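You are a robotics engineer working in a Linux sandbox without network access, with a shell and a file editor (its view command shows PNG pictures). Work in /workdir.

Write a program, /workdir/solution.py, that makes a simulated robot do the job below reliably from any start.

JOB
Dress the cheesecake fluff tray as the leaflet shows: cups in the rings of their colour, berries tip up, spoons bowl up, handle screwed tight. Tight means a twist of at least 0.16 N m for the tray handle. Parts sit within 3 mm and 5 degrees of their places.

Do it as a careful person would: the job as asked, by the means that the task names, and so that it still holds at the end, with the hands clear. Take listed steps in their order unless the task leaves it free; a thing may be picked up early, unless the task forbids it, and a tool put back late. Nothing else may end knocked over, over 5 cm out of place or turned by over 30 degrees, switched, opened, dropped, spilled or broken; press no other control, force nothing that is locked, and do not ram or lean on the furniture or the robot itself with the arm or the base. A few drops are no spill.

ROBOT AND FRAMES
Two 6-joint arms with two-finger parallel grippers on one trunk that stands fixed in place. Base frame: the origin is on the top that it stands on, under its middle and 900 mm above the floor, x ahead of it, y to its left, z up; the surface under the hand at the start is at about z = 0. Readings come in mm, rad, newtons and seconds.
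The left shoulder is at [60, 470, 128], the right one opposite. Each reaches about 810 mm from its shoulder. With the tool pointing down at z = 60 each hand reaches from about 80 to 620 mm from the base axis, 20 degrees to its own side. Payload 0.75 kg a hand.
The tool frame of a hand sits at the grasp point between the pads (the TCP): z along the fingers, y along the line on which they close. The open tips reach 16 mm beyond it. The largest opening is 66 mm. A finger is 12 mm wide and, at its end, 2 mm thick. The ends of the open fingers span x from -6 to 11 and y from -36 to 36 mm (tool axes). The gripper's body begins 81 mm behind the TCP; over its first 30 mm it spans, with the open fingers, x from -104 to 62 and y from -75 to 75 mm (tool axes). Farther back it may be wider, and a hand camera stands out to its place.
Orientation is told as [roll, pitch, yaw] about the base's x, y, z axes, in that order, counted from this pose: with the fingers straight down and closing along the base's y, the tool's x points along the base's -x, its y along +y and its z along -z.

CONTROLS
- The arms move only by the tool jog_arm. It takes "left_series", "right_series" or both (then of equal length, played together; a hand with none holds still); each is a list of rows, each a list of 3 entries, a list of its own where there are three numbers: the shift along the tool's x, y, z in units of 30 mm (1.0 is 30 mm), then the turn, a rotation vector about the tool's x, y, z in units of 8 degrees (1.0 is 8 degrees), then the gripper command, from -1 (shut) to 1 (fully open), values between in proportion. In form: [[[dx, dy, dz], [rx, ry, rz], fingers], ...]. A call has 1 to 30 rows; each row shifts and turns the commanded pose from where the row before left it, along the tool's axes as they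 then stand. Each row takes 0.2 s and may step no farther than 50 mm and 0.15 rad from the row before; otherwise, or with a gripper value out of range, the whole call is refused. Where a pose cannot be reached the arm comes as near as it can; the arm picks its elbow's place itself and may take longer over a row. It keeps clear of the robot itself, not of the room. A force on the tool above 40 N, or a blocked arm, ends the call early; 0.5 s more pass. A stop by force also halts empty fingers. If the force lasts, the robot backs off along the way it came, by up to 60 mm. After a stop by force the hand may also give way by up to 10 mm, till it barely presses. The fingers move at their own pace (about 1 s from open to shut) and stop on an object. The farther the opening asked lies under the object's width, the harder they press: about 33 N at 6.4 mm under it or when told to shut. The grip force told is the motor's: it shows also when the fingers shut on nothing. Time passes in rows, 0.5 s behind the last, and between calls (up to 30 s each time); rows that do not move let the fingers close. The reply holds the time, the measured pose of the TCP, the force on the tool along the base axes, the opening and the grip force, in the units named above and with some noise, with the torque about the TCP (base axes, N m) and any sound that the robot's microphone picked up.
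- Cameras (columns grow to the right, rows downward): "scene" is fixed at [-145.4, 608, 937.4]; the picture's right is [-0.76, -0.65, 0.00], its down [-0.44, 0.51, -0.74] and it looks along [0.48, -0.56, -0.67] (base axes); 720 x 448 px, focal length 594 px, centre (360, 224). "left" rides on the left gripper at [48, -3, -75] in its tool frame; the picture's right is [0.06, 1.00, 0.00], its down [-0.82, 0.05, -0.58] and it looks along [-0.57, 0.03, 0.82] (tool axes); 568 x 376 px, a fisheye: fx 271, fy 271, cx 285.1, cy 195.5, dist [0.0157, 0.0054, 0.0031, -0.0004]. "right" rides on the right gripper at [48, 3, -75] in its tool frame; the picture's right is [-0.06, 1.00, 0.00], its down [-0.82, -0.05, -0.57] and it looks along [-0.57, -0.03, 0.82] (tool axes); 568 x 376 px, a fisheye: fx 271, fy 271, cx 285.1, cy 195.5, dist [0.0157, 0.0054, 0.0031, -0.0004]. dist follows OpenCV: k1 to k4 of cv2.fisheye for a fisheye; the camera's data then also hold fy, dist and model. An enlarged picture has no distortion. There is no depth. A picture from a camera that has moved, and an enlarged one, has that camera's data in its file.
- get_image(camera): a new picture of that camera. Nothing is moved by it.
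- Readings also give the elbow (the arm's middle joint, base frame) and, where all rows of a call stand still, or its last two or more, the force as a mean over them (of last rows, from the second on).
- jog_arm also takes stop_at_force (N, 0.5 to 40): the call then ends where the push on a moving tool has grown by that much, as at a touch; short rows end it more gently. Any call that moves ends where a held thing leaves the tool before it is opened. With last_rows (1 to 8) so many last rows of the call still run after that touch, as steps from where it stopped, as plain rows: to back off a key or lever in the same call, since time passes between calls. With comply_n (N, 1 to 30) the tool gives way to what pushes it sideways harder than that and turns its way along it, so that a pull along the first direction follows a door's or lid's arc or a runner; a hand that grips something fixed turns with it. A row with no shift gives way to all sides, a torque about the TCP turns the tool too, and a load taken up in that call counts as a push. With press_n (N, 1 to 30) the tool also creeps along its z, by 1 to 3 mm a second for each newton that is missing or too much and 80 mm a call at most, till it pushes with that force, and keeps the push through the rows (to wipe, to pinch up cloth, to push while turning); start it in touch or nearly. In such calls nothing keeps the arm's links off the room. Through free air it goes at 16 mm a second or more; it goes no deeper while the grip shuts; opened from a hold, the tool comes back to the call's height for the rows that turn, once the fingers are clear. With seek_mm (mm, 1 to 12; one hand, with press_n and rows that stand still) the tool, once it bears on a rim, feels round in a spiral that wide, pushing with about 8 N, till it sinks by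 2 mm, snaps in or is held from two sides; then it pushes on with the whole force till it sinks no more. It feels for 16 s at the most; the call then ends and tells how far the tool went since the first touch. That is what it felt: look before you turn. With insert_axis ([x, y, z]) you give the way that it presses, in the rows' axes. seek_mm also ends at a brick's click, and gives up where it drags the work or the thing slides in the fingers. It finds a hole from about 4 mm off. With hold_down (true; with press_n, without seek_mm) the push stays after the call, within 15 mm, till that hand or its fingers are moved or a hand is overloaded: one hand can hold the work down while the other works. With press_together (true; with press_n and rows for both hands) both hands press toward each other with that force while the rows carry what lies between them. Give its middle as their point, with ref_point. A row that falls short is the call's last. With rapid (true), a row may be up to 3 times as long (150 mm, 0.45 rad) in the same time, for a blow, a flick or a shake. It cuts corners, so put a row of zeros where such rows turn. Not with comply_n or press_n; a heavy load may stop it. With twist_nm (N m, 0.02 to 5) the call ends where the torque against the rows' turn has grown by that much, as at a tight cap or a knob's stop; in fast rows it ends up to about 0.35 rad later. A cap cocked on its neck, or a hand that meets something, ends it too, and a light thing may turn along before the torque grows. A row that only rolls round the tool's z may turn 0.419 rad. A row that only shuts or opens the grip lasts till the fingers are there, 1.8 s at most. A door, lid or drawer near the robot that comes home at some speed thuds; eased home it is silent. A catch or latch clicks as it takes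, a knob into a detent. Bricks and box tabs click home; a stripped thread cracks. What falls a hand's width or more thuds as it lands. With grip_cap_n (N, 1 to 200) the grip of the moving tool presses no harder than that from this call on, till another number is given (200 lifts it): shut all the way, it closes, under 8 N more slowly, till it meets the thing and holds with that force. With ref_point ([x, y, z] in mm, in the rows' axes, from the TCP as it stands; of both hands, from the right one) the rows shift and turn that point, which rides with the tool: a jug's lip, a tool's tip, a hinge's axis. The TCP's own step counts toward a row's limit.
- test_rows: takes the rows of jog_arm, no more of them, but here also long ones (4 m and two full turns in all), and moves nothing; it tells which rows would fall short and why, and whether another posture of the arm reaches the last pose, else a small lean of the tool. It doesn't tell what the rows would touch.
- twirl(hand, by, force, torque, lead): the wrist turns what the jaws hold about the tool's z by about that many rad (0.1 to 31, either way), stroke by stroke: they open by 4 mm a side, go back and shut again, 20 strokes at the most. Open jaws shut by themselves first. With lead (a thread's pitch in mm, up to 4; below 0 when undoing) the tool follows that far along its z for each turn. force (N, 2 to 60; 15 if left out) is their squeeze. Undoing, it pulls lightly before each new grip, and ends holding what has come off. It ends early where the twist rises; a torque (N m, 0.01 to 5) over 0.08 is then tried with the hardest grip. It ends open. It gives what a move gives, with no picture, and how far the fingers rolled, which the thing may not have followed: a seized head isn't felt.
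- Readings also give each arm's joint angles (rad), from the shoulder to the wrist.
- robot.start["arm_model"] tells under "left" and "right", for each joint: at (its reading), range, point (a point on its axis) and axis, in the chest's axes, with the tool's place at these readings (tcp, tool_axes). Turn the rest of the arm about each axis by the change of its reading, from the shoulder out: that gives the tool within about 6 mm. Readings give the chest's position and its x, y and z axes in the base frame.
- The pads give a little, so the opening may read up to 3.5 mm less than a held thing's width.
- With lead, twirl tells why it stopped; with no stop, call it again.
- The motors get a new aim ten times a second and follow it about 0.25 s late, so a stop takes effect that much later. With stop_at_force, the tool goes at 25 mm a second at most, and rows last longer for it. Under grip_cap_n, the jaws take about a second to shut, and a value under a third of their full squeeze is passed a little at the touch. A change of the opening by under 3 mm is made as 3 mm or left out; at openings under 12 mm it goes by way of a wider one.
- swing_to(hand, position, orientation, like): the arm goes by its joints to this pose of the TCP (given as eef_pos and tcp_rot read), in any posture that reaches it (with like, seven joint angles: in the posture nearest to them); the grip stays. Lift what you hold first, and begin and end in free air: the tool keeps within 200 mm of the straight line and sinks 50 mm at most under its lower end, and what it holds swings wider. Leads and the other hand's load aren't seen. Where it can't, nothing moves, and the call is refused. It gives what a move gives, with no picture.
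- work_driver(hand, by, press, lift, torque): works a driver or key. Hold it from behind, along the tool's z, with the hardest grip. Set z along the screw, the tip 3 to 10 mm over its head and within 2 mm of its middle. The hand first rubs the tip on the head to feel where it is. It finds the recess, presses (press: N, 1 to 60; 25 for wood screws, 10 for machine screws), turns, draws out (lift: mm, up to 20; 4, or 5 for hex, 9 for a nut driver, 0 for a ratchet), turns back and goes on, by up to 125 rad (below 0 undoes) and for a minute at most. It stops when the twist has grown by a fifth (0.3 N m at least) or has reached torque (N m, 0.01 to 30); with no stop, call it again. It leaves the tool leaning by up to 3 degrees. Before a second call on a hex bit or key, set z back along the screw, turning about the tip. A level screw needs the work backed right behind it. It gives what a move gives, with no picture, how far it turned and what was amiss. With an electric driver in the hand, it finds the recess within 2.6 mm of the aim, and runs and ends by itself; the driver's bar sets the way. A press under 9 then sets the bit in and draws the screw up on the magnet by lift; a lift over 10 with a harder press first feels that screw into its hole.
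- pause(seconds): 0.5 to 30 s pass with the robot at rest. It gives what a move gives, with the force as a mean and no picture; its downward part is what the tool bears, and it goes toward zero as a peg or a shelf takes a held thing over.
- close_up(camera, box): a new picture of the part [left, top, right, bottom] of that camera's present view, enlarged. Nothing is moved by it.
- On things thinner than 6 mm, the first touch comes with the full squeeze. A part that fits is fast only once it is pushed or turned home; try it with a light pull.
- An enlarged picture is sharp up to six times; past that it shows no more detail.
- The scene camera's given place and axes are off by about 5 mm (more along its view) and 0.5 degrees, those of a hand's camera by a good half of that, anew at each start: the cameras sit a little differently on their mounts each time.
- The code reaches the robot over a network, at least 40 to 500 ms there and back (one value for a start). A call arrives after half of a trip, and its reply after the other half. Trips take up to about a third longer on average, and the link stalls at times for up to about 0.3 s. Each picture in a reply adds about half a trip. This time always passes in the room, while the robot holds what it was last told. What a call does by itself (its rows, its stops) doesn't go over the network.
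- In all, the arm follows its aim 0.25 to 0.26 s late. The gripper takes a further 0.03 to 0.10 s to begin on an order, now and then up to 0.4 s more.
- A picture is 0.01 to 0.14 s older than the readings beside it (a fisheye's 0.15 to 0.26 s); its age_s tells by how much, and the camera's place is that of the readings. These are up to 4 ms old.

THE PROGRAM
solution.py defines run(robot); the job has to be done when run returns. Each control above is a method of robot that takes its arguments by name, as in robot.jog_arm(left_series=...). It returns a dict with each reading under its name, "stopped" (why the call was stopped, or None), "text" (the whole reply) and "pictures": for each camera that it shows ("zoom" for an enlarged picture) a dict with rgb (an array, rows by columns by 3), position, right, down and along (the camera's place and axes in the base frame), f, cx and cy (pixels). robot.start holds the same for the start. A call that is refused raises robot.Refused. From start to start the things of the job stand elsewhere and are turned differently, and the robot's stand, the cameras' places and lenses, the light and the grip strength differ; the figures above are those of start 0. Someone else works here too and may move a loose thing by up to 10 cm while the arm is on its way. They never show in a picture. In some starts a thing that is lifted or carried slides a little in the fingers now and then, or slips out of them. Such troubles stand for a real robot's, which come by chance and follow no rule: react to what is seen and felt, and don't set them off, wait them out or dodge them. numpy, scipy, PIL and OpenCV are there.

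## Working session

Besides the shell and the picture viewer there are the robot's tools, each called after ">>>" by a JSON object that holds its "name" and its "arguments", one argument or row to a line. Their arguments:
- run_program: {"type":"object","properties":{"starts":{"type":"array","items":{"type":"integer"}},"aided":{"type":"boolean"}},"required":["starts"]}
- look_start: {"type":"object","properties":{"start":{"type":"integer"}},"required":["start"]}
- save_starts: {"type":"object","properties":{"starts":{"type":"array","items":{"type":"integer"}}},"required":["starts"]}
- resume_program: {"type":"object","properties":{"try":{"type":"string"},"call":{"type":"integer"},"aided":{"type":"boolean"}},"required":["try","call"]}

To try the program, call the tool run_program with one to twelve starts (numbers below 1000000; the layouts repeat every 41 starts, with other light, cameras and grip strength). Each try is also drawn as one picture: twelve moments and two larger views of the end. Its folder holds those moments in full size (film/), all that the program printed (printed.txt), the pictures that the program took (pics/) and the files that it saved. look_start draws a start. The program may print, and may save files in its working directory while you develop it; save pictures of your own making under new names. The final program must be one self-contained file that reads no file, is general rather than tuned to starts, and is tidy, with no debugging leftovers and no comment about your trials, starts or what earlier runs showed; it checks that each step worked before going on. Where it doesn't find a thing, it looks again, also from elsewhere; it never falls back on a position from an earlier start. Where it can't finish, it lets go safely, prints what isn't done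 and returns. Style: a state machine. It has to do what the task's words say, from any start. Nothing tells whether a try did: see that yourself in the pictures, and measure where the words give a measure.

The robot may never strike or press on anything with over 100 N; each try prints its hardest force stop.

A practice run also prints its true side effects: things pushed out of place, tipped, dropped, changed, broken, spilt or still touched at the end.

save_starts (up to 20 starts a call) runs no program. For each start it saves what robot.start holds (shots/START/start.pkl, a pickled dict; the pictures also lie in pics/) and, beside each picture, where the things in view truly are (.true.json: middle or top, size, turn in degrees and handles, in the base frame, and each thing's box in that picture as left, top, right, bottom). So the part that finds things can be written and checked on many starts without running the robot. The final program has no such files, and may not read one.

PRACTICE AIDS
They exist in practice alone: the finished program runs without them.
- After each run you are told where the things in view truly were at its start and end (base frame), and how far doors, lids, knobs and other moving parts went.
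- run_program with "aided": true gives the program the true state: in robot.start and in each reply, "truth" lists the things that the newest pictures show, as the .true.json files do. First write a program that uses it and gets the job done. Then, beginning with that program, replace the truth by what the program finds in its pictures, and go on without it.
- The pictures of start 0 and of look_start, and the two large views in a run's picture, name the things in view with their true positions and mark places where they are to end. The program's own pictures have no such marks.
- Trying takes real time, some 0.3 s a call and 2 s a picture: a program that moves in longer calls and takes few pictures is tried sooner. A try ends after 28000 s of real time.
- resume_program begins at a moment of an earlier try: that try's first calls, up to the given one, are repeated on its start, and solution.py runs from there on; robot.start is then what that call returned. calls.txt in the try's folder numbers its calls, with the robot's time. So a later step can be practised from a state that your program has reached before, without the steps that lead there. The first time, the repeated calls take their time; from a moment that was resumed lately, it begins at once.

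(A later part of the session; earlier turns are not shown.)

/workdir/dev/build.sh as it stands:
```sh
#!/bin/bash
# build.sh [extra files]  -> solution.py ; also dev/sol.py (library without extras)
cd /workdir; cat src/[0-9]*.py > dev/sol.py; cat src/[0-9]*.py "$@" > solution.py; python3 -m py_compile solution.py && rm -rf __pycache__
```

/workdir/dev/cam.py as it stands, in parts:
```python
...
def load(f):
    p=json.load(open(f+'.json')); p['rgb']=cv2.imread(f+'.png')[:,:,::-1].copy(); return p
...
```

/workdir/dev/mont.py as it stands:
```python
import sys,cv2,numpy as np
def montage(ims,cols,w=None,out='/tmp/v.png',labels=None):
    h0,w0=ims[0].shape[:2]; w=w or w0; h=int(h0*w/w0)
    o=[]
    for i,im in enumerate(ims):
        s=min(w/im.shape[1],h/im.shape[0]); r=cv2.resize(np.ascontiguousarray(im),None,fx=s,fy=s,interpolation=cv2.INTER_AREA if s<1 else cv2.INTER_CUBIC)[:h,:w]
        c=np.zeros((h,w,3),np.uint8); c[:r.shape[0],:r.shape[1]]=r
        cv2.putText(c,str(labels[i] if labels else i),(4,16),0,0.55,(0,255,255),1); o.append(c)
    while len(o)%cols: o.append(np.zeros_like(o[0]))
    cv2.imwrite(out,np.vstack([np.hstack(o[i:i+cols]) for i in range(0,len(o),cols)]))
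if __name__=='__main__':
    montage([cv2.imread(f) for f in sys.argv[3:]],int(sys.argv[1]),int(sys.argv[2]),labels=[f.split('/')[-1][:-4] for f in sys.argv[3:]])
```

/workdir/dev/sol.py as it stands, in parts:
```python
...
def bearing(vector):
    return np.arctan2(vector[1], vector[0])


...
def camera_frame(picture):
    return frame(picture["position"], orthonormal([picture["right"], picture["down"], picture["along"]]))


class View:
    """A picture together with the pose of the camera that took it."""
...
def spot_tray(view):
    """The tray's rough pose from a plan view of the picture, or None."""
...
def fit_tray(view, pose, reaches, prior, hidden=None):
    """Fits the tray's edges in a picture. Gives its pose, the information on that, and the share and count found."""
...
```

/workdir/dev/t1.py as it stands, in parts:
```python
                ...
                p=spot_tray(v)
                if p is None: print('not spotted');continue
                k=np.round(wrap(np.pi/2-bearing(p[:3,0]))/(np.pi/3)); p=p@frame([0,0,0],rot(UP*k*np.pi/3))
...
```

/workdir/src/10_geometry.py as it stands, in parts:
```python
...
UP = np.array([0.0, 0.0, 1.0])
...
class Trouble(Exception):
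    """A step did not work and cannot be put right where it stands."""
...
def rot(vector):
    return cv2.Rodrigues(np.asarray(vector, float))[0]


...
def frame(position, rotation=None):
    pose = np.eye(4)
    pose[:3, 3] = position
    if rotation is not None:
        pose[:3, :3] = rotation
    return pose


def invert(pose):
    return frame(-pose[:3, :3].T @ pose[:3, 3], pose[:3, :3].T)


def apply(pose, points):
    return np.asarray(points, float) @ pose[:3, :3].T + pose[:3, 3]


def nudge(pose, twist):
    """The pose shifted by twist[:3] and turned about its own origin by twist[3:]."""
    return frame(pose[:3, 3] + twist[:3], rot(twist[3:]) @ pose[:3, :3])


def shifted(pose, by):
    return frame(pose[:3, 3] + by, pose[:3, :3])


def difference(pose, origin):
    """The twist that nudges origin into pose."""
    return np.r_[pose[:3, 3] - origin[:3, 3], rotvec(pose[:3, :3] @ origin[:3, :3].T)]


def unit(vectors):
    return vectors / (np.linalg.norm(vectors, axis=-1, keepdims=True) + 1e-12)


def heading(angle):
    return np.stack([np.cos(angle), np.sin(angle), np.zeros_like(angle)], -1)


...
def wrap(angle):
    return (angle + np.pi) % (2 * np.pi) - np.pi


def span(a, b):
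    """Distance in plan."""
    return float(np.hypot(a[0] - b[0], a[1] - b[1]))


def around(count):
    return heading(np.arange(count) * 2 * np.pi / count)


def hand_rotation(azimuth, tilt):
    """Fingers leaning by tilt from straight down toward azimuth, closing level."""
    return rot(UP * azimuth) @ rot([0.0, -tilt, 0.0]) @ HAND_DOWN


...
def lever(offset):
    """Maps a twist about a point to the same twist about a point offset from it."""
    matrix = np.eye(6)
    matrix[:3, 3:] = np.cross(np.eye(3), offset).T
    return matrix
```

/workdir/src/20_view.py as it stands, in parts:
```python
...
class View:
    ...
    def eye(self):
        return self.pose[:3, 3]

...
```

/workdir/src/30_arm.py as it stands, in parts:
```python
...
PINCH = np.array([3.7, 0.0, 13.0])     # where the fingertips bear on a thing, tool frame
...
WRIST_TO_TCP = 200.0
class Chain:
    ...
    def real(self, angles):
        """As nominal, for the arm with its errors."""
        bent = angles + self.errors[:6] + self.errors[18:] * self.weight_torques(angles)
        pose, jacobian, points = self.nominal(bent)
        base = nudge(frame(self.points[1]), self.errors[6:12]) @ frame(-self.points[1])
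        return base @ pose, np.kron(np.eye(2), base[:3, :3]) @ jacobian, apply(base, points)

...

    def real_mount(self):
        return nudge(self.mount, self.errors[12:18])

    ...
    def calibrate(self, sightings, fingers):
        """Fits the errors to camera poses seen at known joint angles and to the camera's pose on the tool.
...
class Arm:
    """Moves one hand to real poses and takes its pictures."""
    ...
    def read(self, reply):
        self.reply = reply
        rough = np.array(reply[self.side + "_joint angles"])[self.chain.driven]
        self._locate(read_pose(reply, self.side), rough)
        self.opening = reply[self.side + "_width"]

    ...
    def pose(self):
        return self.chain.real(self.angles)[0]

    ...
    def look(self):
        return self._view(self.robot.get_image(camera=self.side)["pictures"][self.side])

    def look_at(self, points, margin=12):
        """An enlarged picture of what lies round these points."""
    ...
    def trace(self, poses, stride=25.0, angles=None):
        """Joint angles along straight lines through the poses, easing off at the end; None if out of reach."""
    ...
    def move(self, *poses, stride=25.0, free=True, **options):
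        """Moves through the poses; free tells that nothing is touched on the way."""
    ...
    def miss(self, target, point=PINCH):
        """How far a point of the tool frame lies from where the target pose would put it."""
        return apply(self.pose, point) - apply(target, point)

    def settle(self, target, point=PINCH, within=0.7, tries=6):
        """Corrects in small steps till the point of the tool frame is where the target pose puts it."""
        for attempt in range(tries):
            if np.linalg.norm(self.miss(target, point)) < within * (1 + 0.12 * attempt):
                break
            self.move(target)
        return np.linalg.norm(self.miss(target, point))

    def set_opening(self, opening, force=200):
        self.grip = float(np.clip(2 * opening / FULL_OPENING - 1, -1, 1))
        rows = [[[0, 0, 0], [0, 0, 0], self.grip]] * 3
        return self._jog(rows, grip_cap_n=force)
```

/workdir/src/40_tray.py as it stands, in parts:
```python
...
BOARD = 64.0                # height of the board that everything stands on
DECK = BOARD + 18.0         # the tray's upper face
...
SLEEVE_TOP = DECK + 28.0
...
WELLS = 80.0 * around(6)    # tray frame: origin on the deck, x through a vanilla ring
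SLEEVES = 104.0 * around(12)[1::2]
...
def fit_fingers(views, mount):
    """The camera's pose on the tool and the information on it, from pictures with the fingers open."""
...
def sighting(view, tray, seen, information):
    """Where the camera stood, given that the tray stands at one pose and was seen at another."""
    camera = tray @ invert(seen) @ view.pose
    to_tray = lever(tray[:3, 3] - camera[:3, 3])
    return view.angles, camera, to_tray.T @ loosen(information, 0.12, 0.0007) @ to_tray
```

View /tmp/v.png

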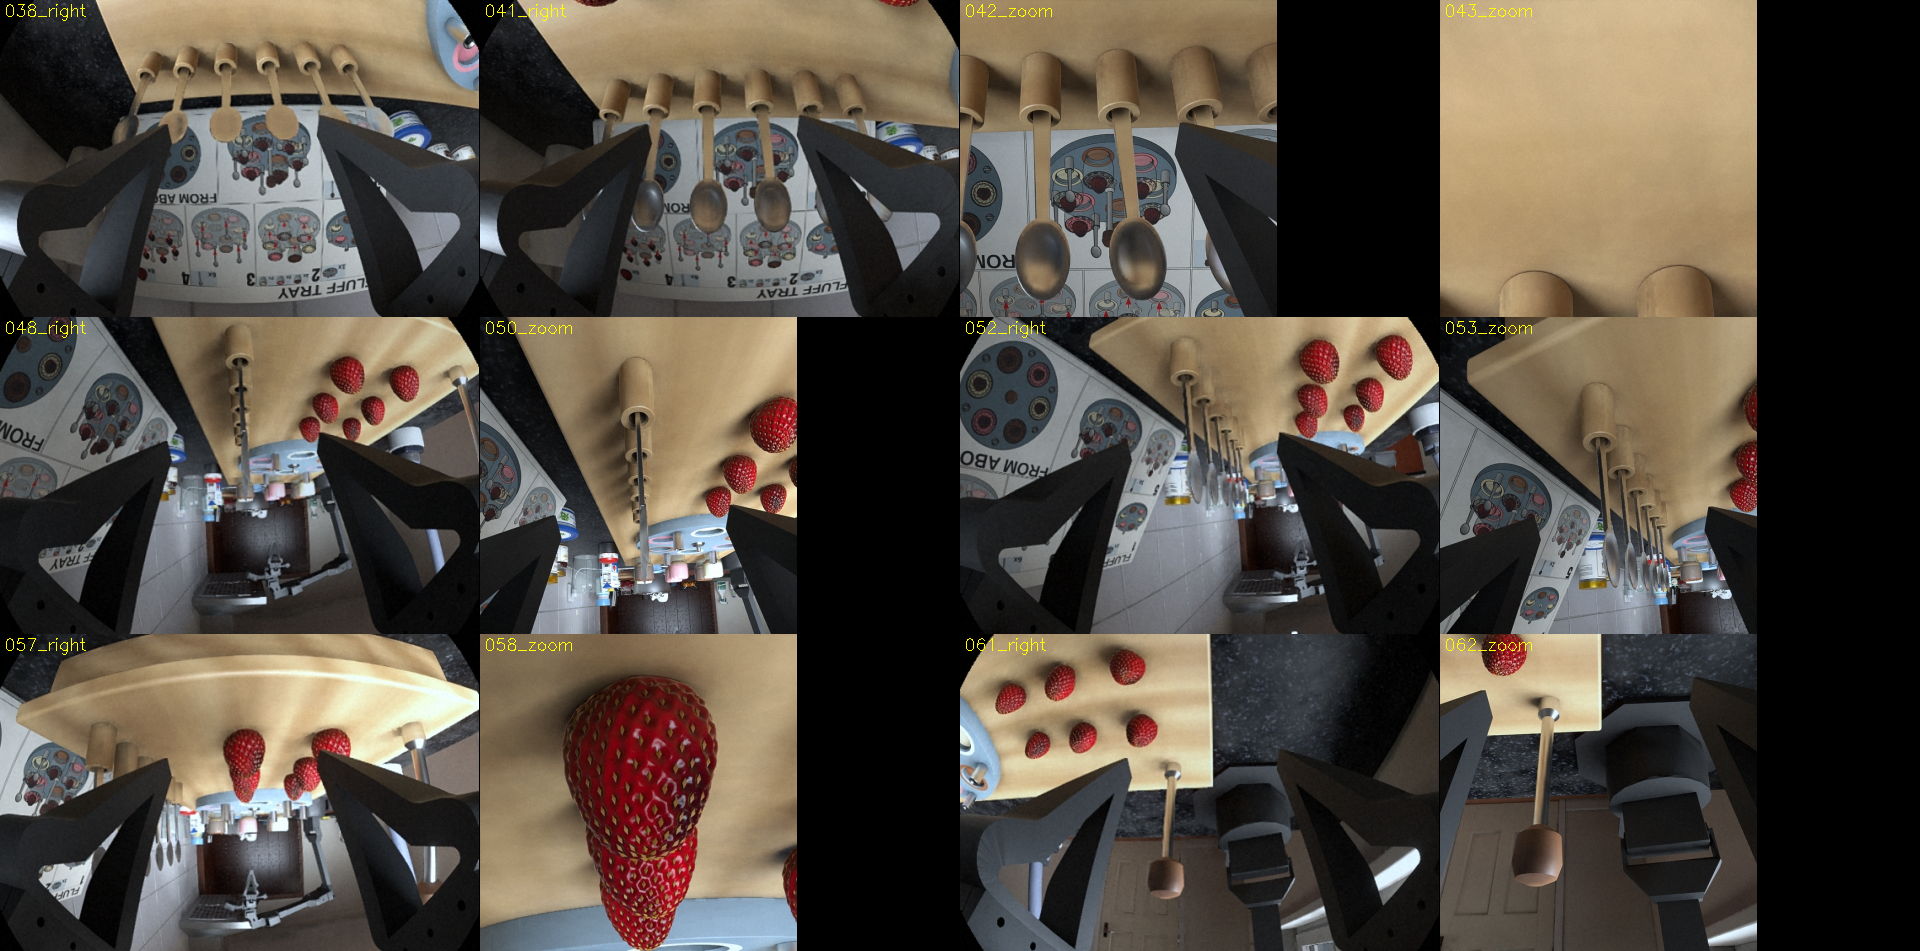

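```bash
cd /workdir; python3 dev/mont.py 4 480 runs/008_start0/pics/{069,072,075,077,080,082,085,087,106,107,110,111}_*.png
```

```text
(no output)
```

View /tmp/v.png

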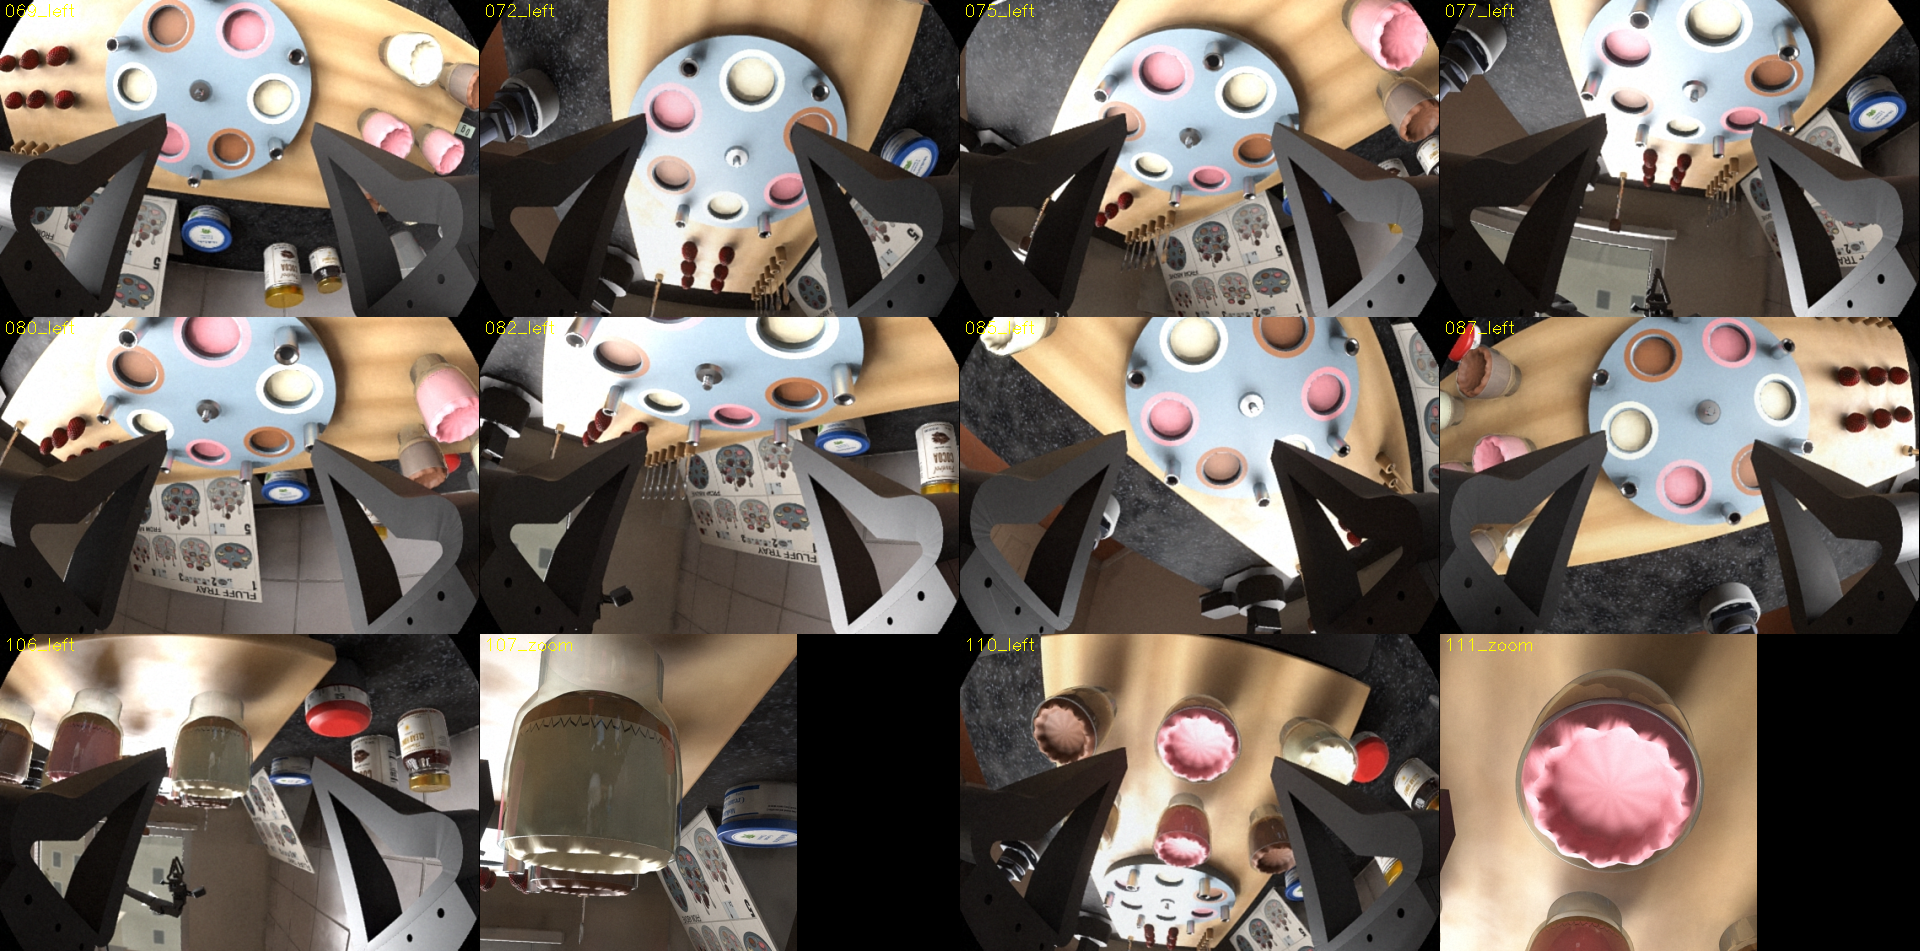

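```bash
cd /workdir; head -20 runs/008_start0/calls.txt; cat runs/008_start0/printed.txt | head; python3 - <<'E'
import pickle,numpy as np
np.set_printoptions(precision=3,suppress=True,linewidth=200)
s=pickle.load(open('shots/0/start.pkl','rb'))
print(s.keys())
for k,v in s['arm_model']['right'].items(): print(k,v)
for i in range(31):
    s=pickle.load(open(f'shots/{i}/start.pkl','rb'))
    print(i,s['left_eef_pos'],s['left_tcp_rot'],s['right_eef_pos'],s['right_tcp_rot'],np.round(s['pictures']['scene']['position']),round(s['pictures']['scene']['f']))
E
```

```text
1 1.4 s jog_arm
2 3.6 s jog_arm
3 3.7 s get_image
4 7.6 s jog_arm
5 7.7 s get_image
6 9.9 s jog_arm
7 10.0 s get_image
8 12.2 s jog_arm
9 12.3 s get_image
10 15.2 s jog_arm
11 15.3 s get_image
12 17.3 s jog_arm
13 17.4 s get_image
14 21.3 s jog_arm
15 21.4 s get_image
16 24.4 s jog_arm
17 24.5 s get_image
18 28.2 s jog_arm
19 28.2 s get_image
20 31.3 s jog_arm
dict_keys(['stopped', 'text', 'time', 'left_eef_pos', 'left_tcp_rot', 'left_contact_force', 'left_wrist_torque', 'left_width', 'left_grip_force', 'left_joint angles', 'left_elbow', 'right_eef_pos', 'right_tcp_rot', 'right_contact_force', 'right_wrist_torque', 'right_width', 'right_grip_force', 'right_joint angles', 'right_elbow', 'chest position', 'chest axes', 'pictures', 'arm_model'])
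at [0.85224, -0.04311, 0.0, 1.32052, 0.00087, 1.87291, 0.85137]
range [[-3.05433, 3.05433], [-1.81514, 1.22173], [0.0, 0.0], [0.03491, 3.10669], [-3.05433, 3.05433], [-1.8326, 2.19911], [-3.05433, 3.05433]]
point [[60.0, -470.0, -48.0], [60.0, -470.0, 0.0], [60.0, -470.0, 0.0], [90.7, -434.9, 302.3], [216.7, -290.8, 360.2], [279.7, -218.8, 389.1], [279.1, -219.4, 284.4]]
axis [[0.0, 0.0, 1.0], [-0.7527, 0.6584, 0.0], [0.0, 0.0, 0.0], [-0.7527, 0.6584, 0.0], [0.6302, 0.7205, 0.2893], [-0.7529, 0.6582, 0.0009], [-0.0064, -0.006, -1.0]]
slides [False, False, False, False, False, False, False]
tcp [278.5, -220.0, 189.4]
tool_axes [[-1.0, -0.0003, 0.0056], [-0.0003, 1.0, -0.006], [-0.0056, -0.006, -1.0]]
0 [300.5, 470.3, 325.7] [-0.002, 0.009, -0.002] [278.5, -220.1, 317.5] [-0.005, 0.006, 0.0] [-145.  608.  937.] 594
1 [396.6, 470.4, 275.9] [-0.002, 0.011, -0.002] [334.3, -251.8, 280.4] [-0.007, 0.008, 0.002] [ -72.  522. 1044.] 511
2 [277.9, 85.0, 299.6] [0.01, 0.007, -0.002] [308.9, -174.3, 305.0] [-0.009, 0.007, 0.0] [ 126. -594.  969.] 615
3 [396.8, 469.6, 275.8] [0.002, 0.011, 0.002] [382.0, -358.1, 280.9] [-0.003, 0.009, 0.0] [ -82.  532. 1024.] 512
4 [396.8, 469.5, 276.8] [0.002, 0.009, -0.004] [317.6, -273.2, 280.6] [-0.007, 0.007, 0.0] [-317.  624. 1313.] 615
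5 [287.0, 43.3, 278.4] [0.012, 0.007, -0.002] [384.1, -391.3, 281.2] [-0.003, 0.007, -0.002] [-159.  705. 1205.] 615
6 [396.9, 469.7, 276.3] [0.002, 0.01, 0.002] [367.0, -297.5, 280.8] [-0.005, 0.005, 0.0] [-141.  594.  963.] 615
7 [282.6, 66.8, 279.7] [0.011, 0.005, -0.002] [316.2, -160.5, 279.8] [-0.01, 0.005, 0.0] [ -13. -670.  897.] 615
8 [396.8, 469.6, 277.3] [0.002, 0.009, 0.002] [329.5, -258.5, 281.1] [-0.005, 0.005, 0.005] [-205.  576.  935.] 615
9 [396.7, 469.7, 277.6] [0.002, 0.009, -0.003] [295.3, -297.2, 280.8] [-0.005, 0.007, -0.002] [-542. 1320. 1102.] 615
10 [396.6, 470.8, 275.9] [0.002, 0.01, -0.002] [329.8, -258.3, 280.4] [-0.007, 0.007, 0.005] [ -81. 1107.  945.] 615
11 [278.9, 80.9, 279.4] [0.011, 0.005, -0.002] [312.2, -167.9, 315.7] [-0.01, 0.007, 0.0] [ 143. -608.  995.] 615
12 [287.7, 38.6, 278.6] [0.012, 0.007, -0.002] [325.8, -263.1, 280.8] [-0.007, 0.009, 0.0] [ 125. -674.  972.] 615
13 [287.3, 44.4, 278.9] [0.012, 0.005, -0.002] [314.0, -163.9, 279.8] [-0.011, 0.008, 0.0] [ 44. 899. 415.] 615
14 [288.4, 35.9, 278.1] [0.012, 0.007, -0.002] [368.8, -328.9, 281.2] [-0.005, 0.007, 0.0] [-136.  407.  983.] 539
15 [287.8, 39.6, 278.1] [0.012, 0.007, -0.003] [336.6, -248.3, 280.8] [-0.007, 0.007, 0.002] [  78. -596.  972.] 615
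16 [285.8, 51.9, 278.6] [0.012, 0.005, 0.0] [313.2, -166.4, 279.7] [-0.01, 0.007, 0.0] [   7. 1202.  638.] 615
17 [285.1, 56.1, 278.5] [0.012, 0.007, -0.002] [310.0, -281.0, 334.4] [-0.007, 0.005, 0.003] [ 106. -661.  978.] 615
18 [397.3, 470.6, 274.4] [0.0, 0.009, -0.002] [335.8, -249.6, 280.4] [-0.005, 0.009, 0.0] [-108.  469. 1055.] 520
19 [287.5, 41.1, 278.7] [0.012, 0.007, -0.004] [301.3, -186.8, 280.7] [-0.009, 0.005, 0.0] [  48.  293. 1101.] 406
20 [288.2, 38.1, 279.4] [0.011, 0.005, 0.0] [294.3, -297.8, 327.2] [-0.007, 0.005, 0.0] [  55. -656.  944.] 615
21 [275.6, 90.3, 279.7] [0.009, 0.005, -0.002] [288.4, -205.4, 280.7] [-0.007, 0.005, 0.002] [ -13. -607.  967.] 615
22 [396.7, 470.7, 276.2] [-0.002, 0.011, -0.002] [348.8, -341.2, 280.8] [-0.005, 0.009, -0.002] [-212.  644.  868.] 615
23 [396.9, 469.7, 277.2] [0.002, 0.009, 0.002] [323.7, -266.4, 281.4] [-0.007, 0.007, 0.002] [-484. 1100.  572.] 615
24 [397.1, 469.5, 275.6] [0.002, 0.01, 0.0] [331.6, -255.1, 281.0] [-0.007, 0.007, 0.002] [ 148. -671. 1005.] 540
25 [288.5, 37.1, 278.4] [0.012, 0.007, -0.002] [358.7, -349.0, 281.0] [-0.004, 0.009, 0.0] [  45.   96. 1143.] 434
26 [299.9, 469.9, 323.9] [0.002, 0.005, 0.0] [316.5, -274.3, 325.9] [-0.007, 0.004, 0.002] [ -25.  529. 1054.] 550
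27 [396.7, 471.0, 275.8] [0.0, 0.012, 0.0] [288.4, -206.0, 280.7] [-0.009, 0.005, 0.0] [  25. -597. 1036.] 610
28 [300.9, 469.8, 325.8] [0.003, 0.007, 0.002] [287.5, -207.9, 319.0] [-0.006, 0.005, 0.002] [-388.  986.  934.] 615
29 [396.7, 469.6, 275.9] [0.002, 0.01, -0.005] [299.2, -292.9, 280.9] [-0.005, 0.007, -0.007] [ -15.  590. 1018.] 546
30 [286.5, 49.1, 279.1] [0.01, 0.005, -0.002] [279.6, -218.8, 321.2] [-0.005, 0.005, 0.0] [  92. -700.  925.] 603
```

```bash
cd /workdir; bash dev/build.sh; cat > dev/t2.py <<'E'
from sol import *
import pickle,json,glob
np.set_printoptions(precision=2,suppress=True,linewidth=200)
for i in range(31):
    s=pickle.load(open(f'../shots/{i}/start.pkl','rb')); p=s['pictures']['scene']; v=View(p,camera_frame(p))
    t=json.load(open(glob.glob(f'../shots/{i}/pics/*scene*.true.json')[0]))['things']
    c=[x['centre'] for x in t if 'tray' in x['name'] and 'round' in x['name']]
    q=spot_tray(v)
    if q is None: print(i,'none',c); continue
    r,I,share,n=fit_tray(v,q,(4,3,2),[10,10,0.01,1e-4,1e-4,.1])
    print(i,q[:2,3],np.degrees(bearing(q[:3,0])).round(),r[:3,3],np.degrees(bearing(r[:3,0])).round(1),round(share,2),n,c)
E
cd dev; python3 t2.py
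```

```text
0 [333.72  -0.25] 30.0 [334.94  -1.88  82.  ] 30.2 0.87 318 [[325.0, -10.0, 87.0]]
1 [332.02 -17.97] 30.0 [334.03 -19.63  82.  ] 30.1 0.73 267 [[325.0, -10.0, 87.0]]
2 none [[325.0, 40.0, 87.0]]
3 [334.96  -9.2 ] 30.0 [335.56 -12.19  82.  ] 29.8 0.8 295 [[325.0, -10.0, 87.0]]
4 [328.14 -12.98] 30.0 [331.42 -13.58  82.  ] 29.7 0.72 265 [[325.0, -10.0, 87.0]]
5 [324.07  -8.28] 30.0 [325.22 -10.06  82.  ] 30.4 0.52 192 [[325.0, -10.0, 87.0]]
6 [331.    -8.28] 30.0 [332.34  -9.48  82.  ] 30.3 0.88 322 [[325.0, -10.0, 87.0]]
7 [327.45  44.73] 30.0 [330.01  45.49  82.  ] 30.2 0.51 188 [[325.0, 40.0, 87.0]]
8 [315.91 -16.05] 30.0 [315.39 -17.06  82.  ] 29.4 0.89 327 [[325.0, -10.0, 87.0]]
9 none [[325.0, -10.0, 87.0]]
10 none [[325.0, -10.0, 87.0]]
11 none [[325.0, 40.0, 87.0]]
12 none [[325.0, -10.0, 87.0]]
13 [331.22  28.56] 30.0 [331.92  25.61  82.  ] 30.1 0.43 159 [[325.0, 40.0, 87.0]]
14 [324.93  -8.24] 30.0 [326.51  -8.39  82.  ] 29.3 0.59 218 [[325.0, -10.0, 87.0]]
15 [341.35   3.63] 30.0 [341.35   3.62  82.  ] 29.8 0.53 194 [[325.0, -10.0, 87.0]]
16 none [[325.0, 40.0, 87.0]]
17 none [[325.0, -10.0, 87.0]]
18 [322.56 -15.12] 30.0 [322.86 -16.45  82.  ] 30.1 0.88 323 [[325.0, -10.0, 87.0]]
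19 [325.8   39.02] 30.0 [327.39  39.91  82.  ] 30.3 0.38 141 [[325.0, 40.0, 87.0]]
20 [323.23   0.95] 30.0 [323.18   0.7   82.  ] 29.6 0.51 188 [[325.0, -10.0, 87.0]]
21 [330.91  23.54] 30.0 [331.08  25.91  82.  ] 29.6 0.59 216 [[325.0, 40.0, 87.0]]
22 [312.01 -10.12] 30.0 [314.79  -9.69  82.  ] 30.0 0.66 243 [[325.0, -10.0, 87.0]]
23 [322.54 -14.82] 30.0 [321.94 -14.97  82.  ] 30.1 0.43 157 [[325.0, -10.0, 87.0]]
24 [321.03 -17.44] 30.0 [322.88 -17.23  82.  ] 30.6 0.33 123 [[325.0, -10.0, 87.0]]
25 [326.28  -0.54] 30.0 [327.97  -1.16  82.  ] 30.5 0.44 167 [[325.0, -10.0, 87.0]]
26 [338.67 -20.21] 30.0 [341.29 -22.9   82.  ] 30.2 0.72 264 [[325.0, -10.0, 87.0]]
27 [329.17 -18.08] 30.0 [328.93 -16.2   82.  ] 29.9 0.51 187 [[325.0, -10.0, 87.0]]
28 [322.83  10.56] 30.0 [328.06   8.18  82.  ] 30.1 0.4 144 [[325.0, -10.0, 87.0]]
29 [317.19  -1.2 ] 30.0 [318.98  -1.37  82.  ] 30.1 0.91 335 [[325.0, -10.0, 87.0]]
30 none [[325.0, -10.0, 87.0]]
```

```bash
cd /workdir; cat > src/50_room.py <<'E'
# ---------------------------------------------------------------- keeping clear

BACK_WALL, SIDE_WALL = 545.0, 640.0    # the room left to the arms: ahead of the robot and to either side
WAY_MARGIN = 11.0                      # clearance kept on the way, mm


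def hand_spheres(opening):
    """Spheres (x, y, z, radius) that cover the gripper, tool frame."""
    spheres = []
    for depth in (0, 5, 11, 18, 26, 35, 45, 55, 66, 78):
        xs = np.linspace(-0.8 - 0.4 * min(depth, 68), 9.2 + 0.26 * min(depth, 68), 2 + depth // 15)
        ys = opening / 2 + np.linspace(0.1 * depth, 1.7 + 0.48 * depth, 2 + depth // 25)
        spheres += [(x, side * y, 15.3 - depth, 0.3) for x in xs for y in ys for side in (-1, 1)]
    spheres += [(x, y, -82, 11) for x in (-10, 10) for y in range(-68, 69, 17)]
    spheres += [(50, 0, -84, 14), (32, 0, -92, 14), (0, 0, -125, 42), (0, 0, -160, 42), (0, 0, -200, 42)]
    spheres += [(x, 0, -114, 32) for x in (-45, -75, -102)]
    return np.array(spheres, float)


def arm_spheres(chain, angles):
    joints = chain.real(angles)[2]
    shares = np.linspace(0, 1, 8)[:, None]
    centres = np.vstack([joints[1] + (0.5 + shares / 2) * (joints[2] - joints[1]),
                         joints[2] + shares * (joints[4] - joints[2])])
    return np.c_[centres, np.full(len(centres), 42.0)]


def carried(pose, spheres):
    return np.c_[apply(pose, spheres[:, :3]), spheres[:, 3]]


def hand_at(point, azimuth, tilt):
    """The tool pose that has the fingertips at a point."""
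    rotation = hand_rotation(azimuth, tilt)
    return frame(point - rotation @ PINCH, rotation)


def between(start, goal, stride=10.0):
    change = difference(goal, start)
    steps = int(max(np.linalg.norm(change[:3]), 150 * np.linalg.norm(change[3:])) / stride) + 1
    return [nudge(start, change * share) for share in np.linspace(0, 1, steps + 1)]


class Room:
    """What an arm has to keep clear of: a floor, the walls, upright posts (x, y, radius, top) and spheres."""

    def __init__(self, floor, posts=(), spheres=()):
        self.floor = floor
        self.posts = np.reshape(posts, (-1, 4)).astype(float)
        self.spheres = np.reshape(spheres, (-1, 4)).astype(float)

    def clearance(self, spheres):
        x, y, z, radius = spheres.T
        gap = np.minimum.reduce([z - self.floor, BACK_WALL + 0.25 * (z - BOARD) - x, SIDE_WALL - np.abs(y)])
        if len(self.posts):
            beside = np.hypot(x[:, None] - self.posts[:, 0], y[:, None] - self.posts[:, 1]) - self.posts[:, 2]
            above = z[:, None] - self.posts[:, 3]
            apart = np.where((beside > 0) & (above > 0), np.hypot(beside, above), np.maximum(beside, above))
            gap = np.minimum(gap, apart.min(1))
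        if len(self.spheres):
            apart = np.linalg.norm(spheres[:, None, :3] - self.spheres[:, :3], axis=-1) - self.spheres[:, 3]
            gap = np.minimum(gap, apart.min(1))
        return float((gap - radius).min())

    def along(self, poses, spheres):
        """The least clearance of spheres that ride with the tool through these poses."""
        return min(self.clearance(carried(pose, spheres)) for pose in poses)

    def route(self, arm, goal, spheres):
        """Poses by which the hand, with these spheres, gets from where it is to the goal; None if there are none."""
        start = arm.pose
        need = min(WAY_MARGIN, self.along([start, goal], spheres) - 0.5)
        middle = nudge(start, difference(goal, start) / 2)
        inward = unit((arm.chain.shoulder - middle[:3, 3]) * [1, 1, 0])
        sideways = np.cross(UP, unit((goal - start)[:3, 3] * [1, 1, 0]))
        low = min(start[2, 3], goal[2, 3])
        options = [(0.0, [goal])]
        for height in np.arange(low, 345, 12.0):
            up, mid, over = (shifted(pose, UP * max(0.0, height - pose[2, 3])) for pose in (start, middle, goal))
            options.append((height - low + 1, [up, over, goal]))
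            for detour in (60 * inward, 140 * inward, 60 * sideways, -60 * sideways):
                options.append((height - low + np.linalg.norm(detour), [up, shifted(mid, detour), over, goal]))
            for back in (40, 90):
                options.append((height - low + back, [up, shifted(over, back * inward), goal]))
                options.append((height - low + back, [shifted(up, back * inward), over, goal]))
        for _, poses in sorted(options, key=lambda option: option[0]):
            if not all(arm.chain.strain(pose) < 1 for pose in poses):
                continue
            if any(self.along(between(a, b), spheres) < need for a, b in zip([start] + poses, poses)):
                continue
            path = arm.trace(poses)
            if path is not None and min(self.clearance(arm_spheres(arm.chain, q)) for q in path) > min(need, 5.0):
                return poses
        return None
E
python3 - <<'E'
import re
p='/workdir/src/30_arm.py'; s=open(p).read()
s=s.replace('''    def real_mount(self):''','''    def strain(self, pose):
        """How far the arm has to stretch for a tool pose; 1 is as far as it can."""
        return np.linalg.norm(apply(pose, [0, 0, -WRIST_TO_TCP]) - self.shoulder) / (self.length - 6)

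    def real_mount(self):''')
open(p,'w').write(s)
p='/workdir/src/40_tray.py'; s=open(p).read()
s=s.replace('''    camera = tray @ invert(seen) @ view.pose
    to_tray = lever(tray[:3, 3] - camera[:3, 3])
''','''    correction = tray @ invert(seen)
    camera = correction @ view.pose
    to_tray = np.kron(np.eye(2), correction[:3, :3].T) @ lever(tray[:3, 3] - camera[:3, 3])
''')
open(p,'w').write(s)
E
cat > dev/tap.py <<'E'


# ---- development only: logging and replay
import pickle as _pickle, os as _os, time as _time, traceback as _tb
np.set_printoptions(precision=2, suppress=True, linewidth=220)
class Tap:
    def __init__(s, robot, replay=None, upto=0):
        s.robot = robot; s.log = []; s.old = []; s.upto = upto
        s.Refused = robot.Refused if robot is not None else RuntimeError
        if replay:
            s.old = _pickle.load(open(replay, 'rb'))
        s.start = s.old[0]['reply'] if replay else robot.start
        s.log.append(dict(name='start', args={}, reply=s.start)); s.notes = []
        s.truth = {}
    def __getattr__(s, name):
        def call(**k):
            n = len(s.log)
            if n <= s.upto:
                if n >= len(s.old): raise SystemExit('replay ended')
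                e = s.old[n]
                if e['name'] != name or e['args'].get('camera') != k.get('camera') or set(e['args']) != set(k):
                    print('REPLAY DIVERGED at', n, name, e['name']); raise SystemExit('diverged')
                r = e['reply']
            else:
                r = dict(getattr(s.robot, name)(**k))
                if name not in ('get_image', 'close_up'):
                    r['pictures'] = {}
            s.log.append(dict(name=name, args=k, reply=r))
            if r.get('stopped'): print('  [%d] STOPPED %s' % (n, r['stopped']))
            if 'sound' in r.get('text', '').lower() or r.get('sound'): print('  [%d] SOUND' % n, r.get('sound'), [l for l in r['text'].split('\n') if 'sound' in l.lower()])
            return r
        return call
    @property
    def n(s): return len(s.log) - 1
    def save(s): _pickle.dump(s.log, open('log.pkl', 'wb'))
E
cat > dev/x1.py <<'E'

def near(tap, name, p=None):
    for e in reversed(tap.log):
        t = [x for x in (e['reply'].get('truth') or []) if name in x['name']]
        if t:
            if p is None: return t
            b = min(t, key=lambda x: span(x['centre'], p))
            if span(b['centre'], p) < 30: return b
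def go(arm, room, goal, load=None):
    sp = hand_spheres(arm.opening)
    if load is not None: sp = np.vstack([sp, load])
    r = room.route(arm, goal, sp)
    if r is None: raise Trouble('no route')
    return arm.move(*r)
def survey(tap, arm, tray, room):
    sg = 1 if arm.side == 'left' else -1
    c = tray[:3, 3]; views = []
    for az, tilt, back, z in [(0,0,0,250),(90,0,40,220),(55,15,60,220),(90,30,50,200),(30,30,40,200),(55,45,20,190),(140,0,0,220),(200,-25,0,240),(120,0,20,220),(55,20,70,260)]:
        a = np.radians(-sg * az)
        goal = frame(np.array([c[0]-20, c[1]+sg*50, z]) - heading(a) * back, hand_rotation(a, np.radians(tilt)))
        try: go(arm, room, goal)
        except Trouble as e: print('skip', az, tilt, e); continue
        v = arm.look(); views.append(v)
        p = spot_tray(v)
        if p is None: print('not spotted'); continue
        k = np.round(wrap(bearing(tray[:3,0]) - bearing(p[:3,0])) / (np.pi/3)); p = p @ frame([0,0,0], rot(UP*k*np.pi/3))
        p, I, share, n = fit_tray(v, p, (12,8,4,2,2), [15,15,15,.1,.1,.1])
        if share > 0.4: arm.sightings.append(sighting(v, tray, p, I))
        m = arm.chain.calibrate(arm.sightings, None)
        print(tap.n, arm.side, 'share %.2f' % share, 'miss', arm.miss(goal), 'off', difference(p, tray)[:3])
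    arm.fingers = fit_fingers(views, arm.chain.mount)
    print(arm.chain.calibrate(arm.sightings, arm.fingers), arm.chain.errors[:6] * 57.3, arm.chain.errors[6:9])
def job(tap):
    print('can read', _os.path.exists('/workdir/dev/tap.py'), _os.getcwd())
    L, R = Arm(tap, 'left'), Arm(tap, 'right')
    c = near(tap, 'serving tray')[0]['centre']; tray = frame([c[0], c[1], DECK], rot(UP*np.pi/2)); dy = c[1] + 10
    room = Room(160)
    go(R, room, hand_at([300, -350, 300], 0.4, 0))
    survey(tap, L, tray, room)
    cups = [np.array([x, y + dy, BOARD]) for x, y in [(240,205),(430,205),(335,205),(240,310),(335,310),(430,310)]]
    wells = [apply(tray, WELLS[i]) - UP * 10 for i in (3, 2, 4, 5, 1, 0)]
    print(wells)
    tilt = np.radians(30); placed = []
    fixed = [[*apply(tray, s)[:2], 8, SLEEVE_TOP] for s in SLEEVES] + [[c[0], c[1], 120, DECK], [c[0], c[1], 5, 98]] + [[435, -194 - 34*i + dy, 11, 168] for i in range(6)]
    for i in range(6):
        cup, well = cups[i], wells[i]
        posts = lambda l: [[p[0], p[1], 28, p[2] + 67] for p in l]
        room = Room(BOARD, fixed + posts(cups[i:] + placed))
        az = bearing(cup - L.chain.shoulder)
        hover = hand_at(cup + UP*100 - heading(az)*20, az, tilt)
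        go(L, room, hover)
        L.look(); L.look_at(cup + UP*55 + 34*around(8)); t = near(tap, 'cup', cup); print('cup', t)
        grasp = hand_at(cup + UP*47, az, tilt)
        L.move(shifted(grasp, UP*35)); print(' above miss', L.miss(shifted(grasp, UP*35)))
        L.move(grasp, stride=12); print(' at miss', L.miss(grasp)); n0 = tap.n; print(' settled', L.settle(grasp), tap.n - n0, L.miss(grasp))
        L.look()
        L.set_opening(0, force=[12, 20, 200, 8, 12, 12][i]); print(tap.n, ' width', L.opening, L.reply['left_grip_force'], L.miss(grasp))
        L.look(); print(near(tap, 'cup', cup))
        held = invert(L.pose) @ frame(cup)
        load = carried(held, np.array([[*(d*r + UP*z)[:3], 1] for d in around(12) for r, z in [(20,0),(28,28),(28,62)]]))
        L.move(shifted(grasp, UP*20), free=True); L.look(); print(' lifted', L.miss(shifted(grasp, UP*20)), near(tap, 'cup', cup))
        room = Room(BOARD, fixed + posts(cups[i+1:] + placed))
        az2 = bearing(well - L.chain.shoulder)
        put = hand_at(well + UP*47, az2, tilt); put = shifted(put, well - apply(put @ held, [0,0,0]))
        go(L, room, shifted(put, UP*45), load); L.look(); print(' over', L.miss(shifted(put, UP*45)), near(tap, 'cup', well))
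        L.move(shifted(put, UP*15), stride=12); n0 = tap.n; print(' settled', L.settle(shifted(put, UP*15)), tap.n - n0); L.look(); print(' low', apply(L.pose @ held, [0,0,33.5]), near(tap, 'cup', well), L.reply['left_contact_force'])
        L.move(shifted(put, -UP*2), stride=5, free=False); print(' down', L.miss(put), L.reply['left_contact_force'])
        L.set_opening(65.9); L.look(); print(tap.n, ' open', L.miss(put), near(tap, 'cup', well), well)
        L.move(shifted(put, UP*45), stride=15); L.look()
        placed.append(well)
    go(L, Room(BOARD, fixed + posts(placed)), hand_at([300, 250, 280], -1.2, 0.2)); L.look()
def run(robot):
    tap = Tap(robot)
    try: job(tap)
    except BaseException: print(_tb.format_exc())
    tap.save()
E
bash dev/build.sh dev/tap.py dev/x1.py
```

```text
(no output)
```

>>> {"name": "run_program", "arguments": {
  "starts": [0],
  "aided": true
}}

```text
start 0: the program ran to its end; ended at 230 s after 192 calls; force stops 0; side effects: none; picture: runs/009_start0/film.png
truly, at the start (base frame, mm): round serving tray middle [325.0, -10.0, 87.0], turned -90.0 degrees; vanilla fluff cup middle [430.0, 310.0, 98.0], turned -90.0 degrees; strawberry fluff cup middle [335.0, 205.0, 98.0], turned -90.0 degrees; cocoa fluff cup middle [240.0, 310.0, 98.0], turned -90.0 degrees; vanilla fluff cup middle [240.0, 205.0, 98.0], turned -90.0 degrees; strawberry fluff cup middle [335.0, 310.0, 98.0], turned -90.0 degrees; cocoa fluff cup middle [430.0, 205.0, 98.0], turned -90.0 degrees; tasting spoon middle [435.0, -194.0, 116.0], turned -90.0 degrees; tasting spoon middle [435.0, -228.0, 116.0], turned -90.0 degrees; tasting spoon middle [435.0, -262.0, 116.0], turned -90.0 degrees; tasting spoon middle [435.0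, -296.0, 116.0], turned -90.0 degrees; tasting spoon middle [435.0, -330.0, 116.0], turned -90.0 degrees; tasting spoon middle [435.0, -364.0, 116.0], turned -90.0 degrees; garnish berry middle [345.0, -211.0, 81.0], turned -90.0 degrees; garnish berry middle [345.0, -272.0, 81.0], turned -20.0 degrees; garnish berry middle [345.0, -334.0, 81.0], turned 50.0 degrees
truly, at the end (base frame, mm): round serving tray middle [325.0, -10.0, 87.0], turned -90.0 degrees; vanilla fluff cup middle [326.0, 70.0, 107.0], turned -123.0 degrees; strawberry fluff cup middle [395.0, -51.0, 107.0], turned -103.0 degrees; cocoa fluff cup middle [394.0, 30.0, 107.0], turned -101.0 degrees; vanilla fluff cup middle [325.0, -90.0, 107.0], turned -98.0 degrees; strawberry fluff cup middle [256.0, 30.0, 107.0], turned -125.0 degrees; cocoa fluff cup middle [257.0, -50.0, 107.0], turned -124.0 degrees; tasting spoon middle [435.0, -194.0, 116.0], turned -90.0 degrees; tasting spoon middle [435.0, -228.0, 116.0], turned -90.0 degrees; tasting spoon middle [435.0, -262.0, 116.0], turned -90.0 degrees; tasting spoon middle [435.0, -296.0, 116.0], turned -90.0 degrees; tasting spoon middle [435.0, -330.0, 116.0], turned -90.0 degrees; tasting spoon middle [435.0, -364.0, 116.0], turned -90.0 degrees; garnish berry middle [345.0, -211.0, 81.0], turned -90.0 degrees; garnish berry middle [345.0, -272.0, 81.0], turned -20.0 degrees; garnish berry middle [345.0, -334.0, 81.0], turned 50.0 degrees
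 {'name': 'strawberry fluff cup', 'centre': [335.0, 310.0, 98.0], 'size': [56.0, 56.0, 67.0], 'yaw': -90.0, 'tilt': 0, 'foot_top_z': [64.0, 131.0]}
 above miss [1.02 0.62 1.43]
 at miss [ 0.23 -0.43 -0.95]
 settled 0.7921641630121992 4 [-0.16  0.   -0.78]
148  width 55.0 9.8 [-0.69 -0.54 -0.78]
{'name': 'strawberry fluff cup', 'centre': [334.0, 308.0, 98.0], 'size': [56.0, 56.0, 67.0], 'yaw': -90.0, 'tilt': 0, 'foot_top_z': [64.0, 131.0]}
 lifted [-1.41  0.6  -1.61] {'name': 'strawberry fluff cup', 'centre': [334.0, 310.0, 117.0], 'size': [56.0, 56.0, 67.0], 'yaw': -90.0, 'tilt': 0, 'foot_top_z': [83.0, 150.0]}
 over [ 0.5  -1.22 -5.23] {'name': 'strawberry fluff cup', 'centre': [255.0, 29.0, 146.0], 'size': [56.0, 56.0, 67.0], 'yaw': -125.0, 'tilt': 1, 'foot_top_z': [112.0, 180.0]}
 settled 0.5810183101601885 6
 low [255.75  29.81 121.02] {'name': 'strawberry fluff cup', 'centre': [255.0, 29.0, 122.0], 'size': [56.0, 56.0, 67.0], 'yaw': -125.0, 'tilt': 1, 'foot_top_z': [88.0, 156.0]} [-2.4, 3.7, -5.4]
 down [ 1.13 -0.19  0.57] [1.0, -1.1, 5.9]
164  open [ 0.97 -0.87  0.22] {'name': 'strawberry fluff cup', 'centre': [256.0, 30.0, 107.0], 'size': [56.0, 56.0, 67.0], 'yaw': -125.0, 'tilt': 0, 'foot_top_z': [73.0, 140.0]} [255.72  30.    72.  ]
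cup {'name': 'vanilla fluff cup', 'centre': [430.0, 310.0, 98.0], 'size': [56.0, 56.0, 67.0], 'yaw': -90.0, 'tilt': 0, 'foot_top_z': [64.0, 131.0]}
 above miss [-0.12  0.09  2.88]
 at miss [-0.12  1.25  0.7 ]
 settled 0.7017964813753241 2 [0.1  0.56 0.42]
175  width 55.7 9.4 [ 0.23 -0.7   1.16]
{'name': 'vanilla fluff cup', 'centre': [430.0, 309.0, 98.0], 'size': [56.0, 56.0, 67.0], 'yaw': -90.0, 'tilt': 0, 'foot_top_z': [64.0, 131.0]}
 lifted [-1.23 -0.18  0.65] {'name': 'vanilla fluff cup', 'centre': [428.0, 309.0, 117.0], 'size': [56.0, 56.0, 67.0], 'yaw': -90.0, 'tilt': 0, 'foot_top_z': [84.0, 151.0]}
 over [ 0.88 -0.04 -4.63] {'name': 'vanilla fluff cup', 'centre': [326.0, 70.0, 147.0], 'size': [56.0, 56.0, 67.0], 'yaw': -123.0, 'tilt': 1, 'foot_top_z': [113.0, 181.0]}
 settled 0.4967997143958622 3
 low [325.61  69.92 120.37] {'name': 'vanilla fluff cup', 'centre': [326.0, 69.0, 121.0], 'size': [56.0, 56.0, 67.0], 'yaw': -123.0, 'tilt': 0, 'foot_top_z': [88.0, 155.0]} [-0.7, 0.9, -6.8]
 down [0.97 0.53 0.46] [0.8, -0.4, 5.4]
188  open [ 0.9  -0.5  -0.61] {'name': 'vanilla fluff cup', 'centre': [326.0, 70.0, 107.0], 'size': [56.0, 56.0, 67.0], 'yaw': -123.0, 'tilt': 0, 'foot_top_z': [73.0, 140.0]} [325.  70.  72.]
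```

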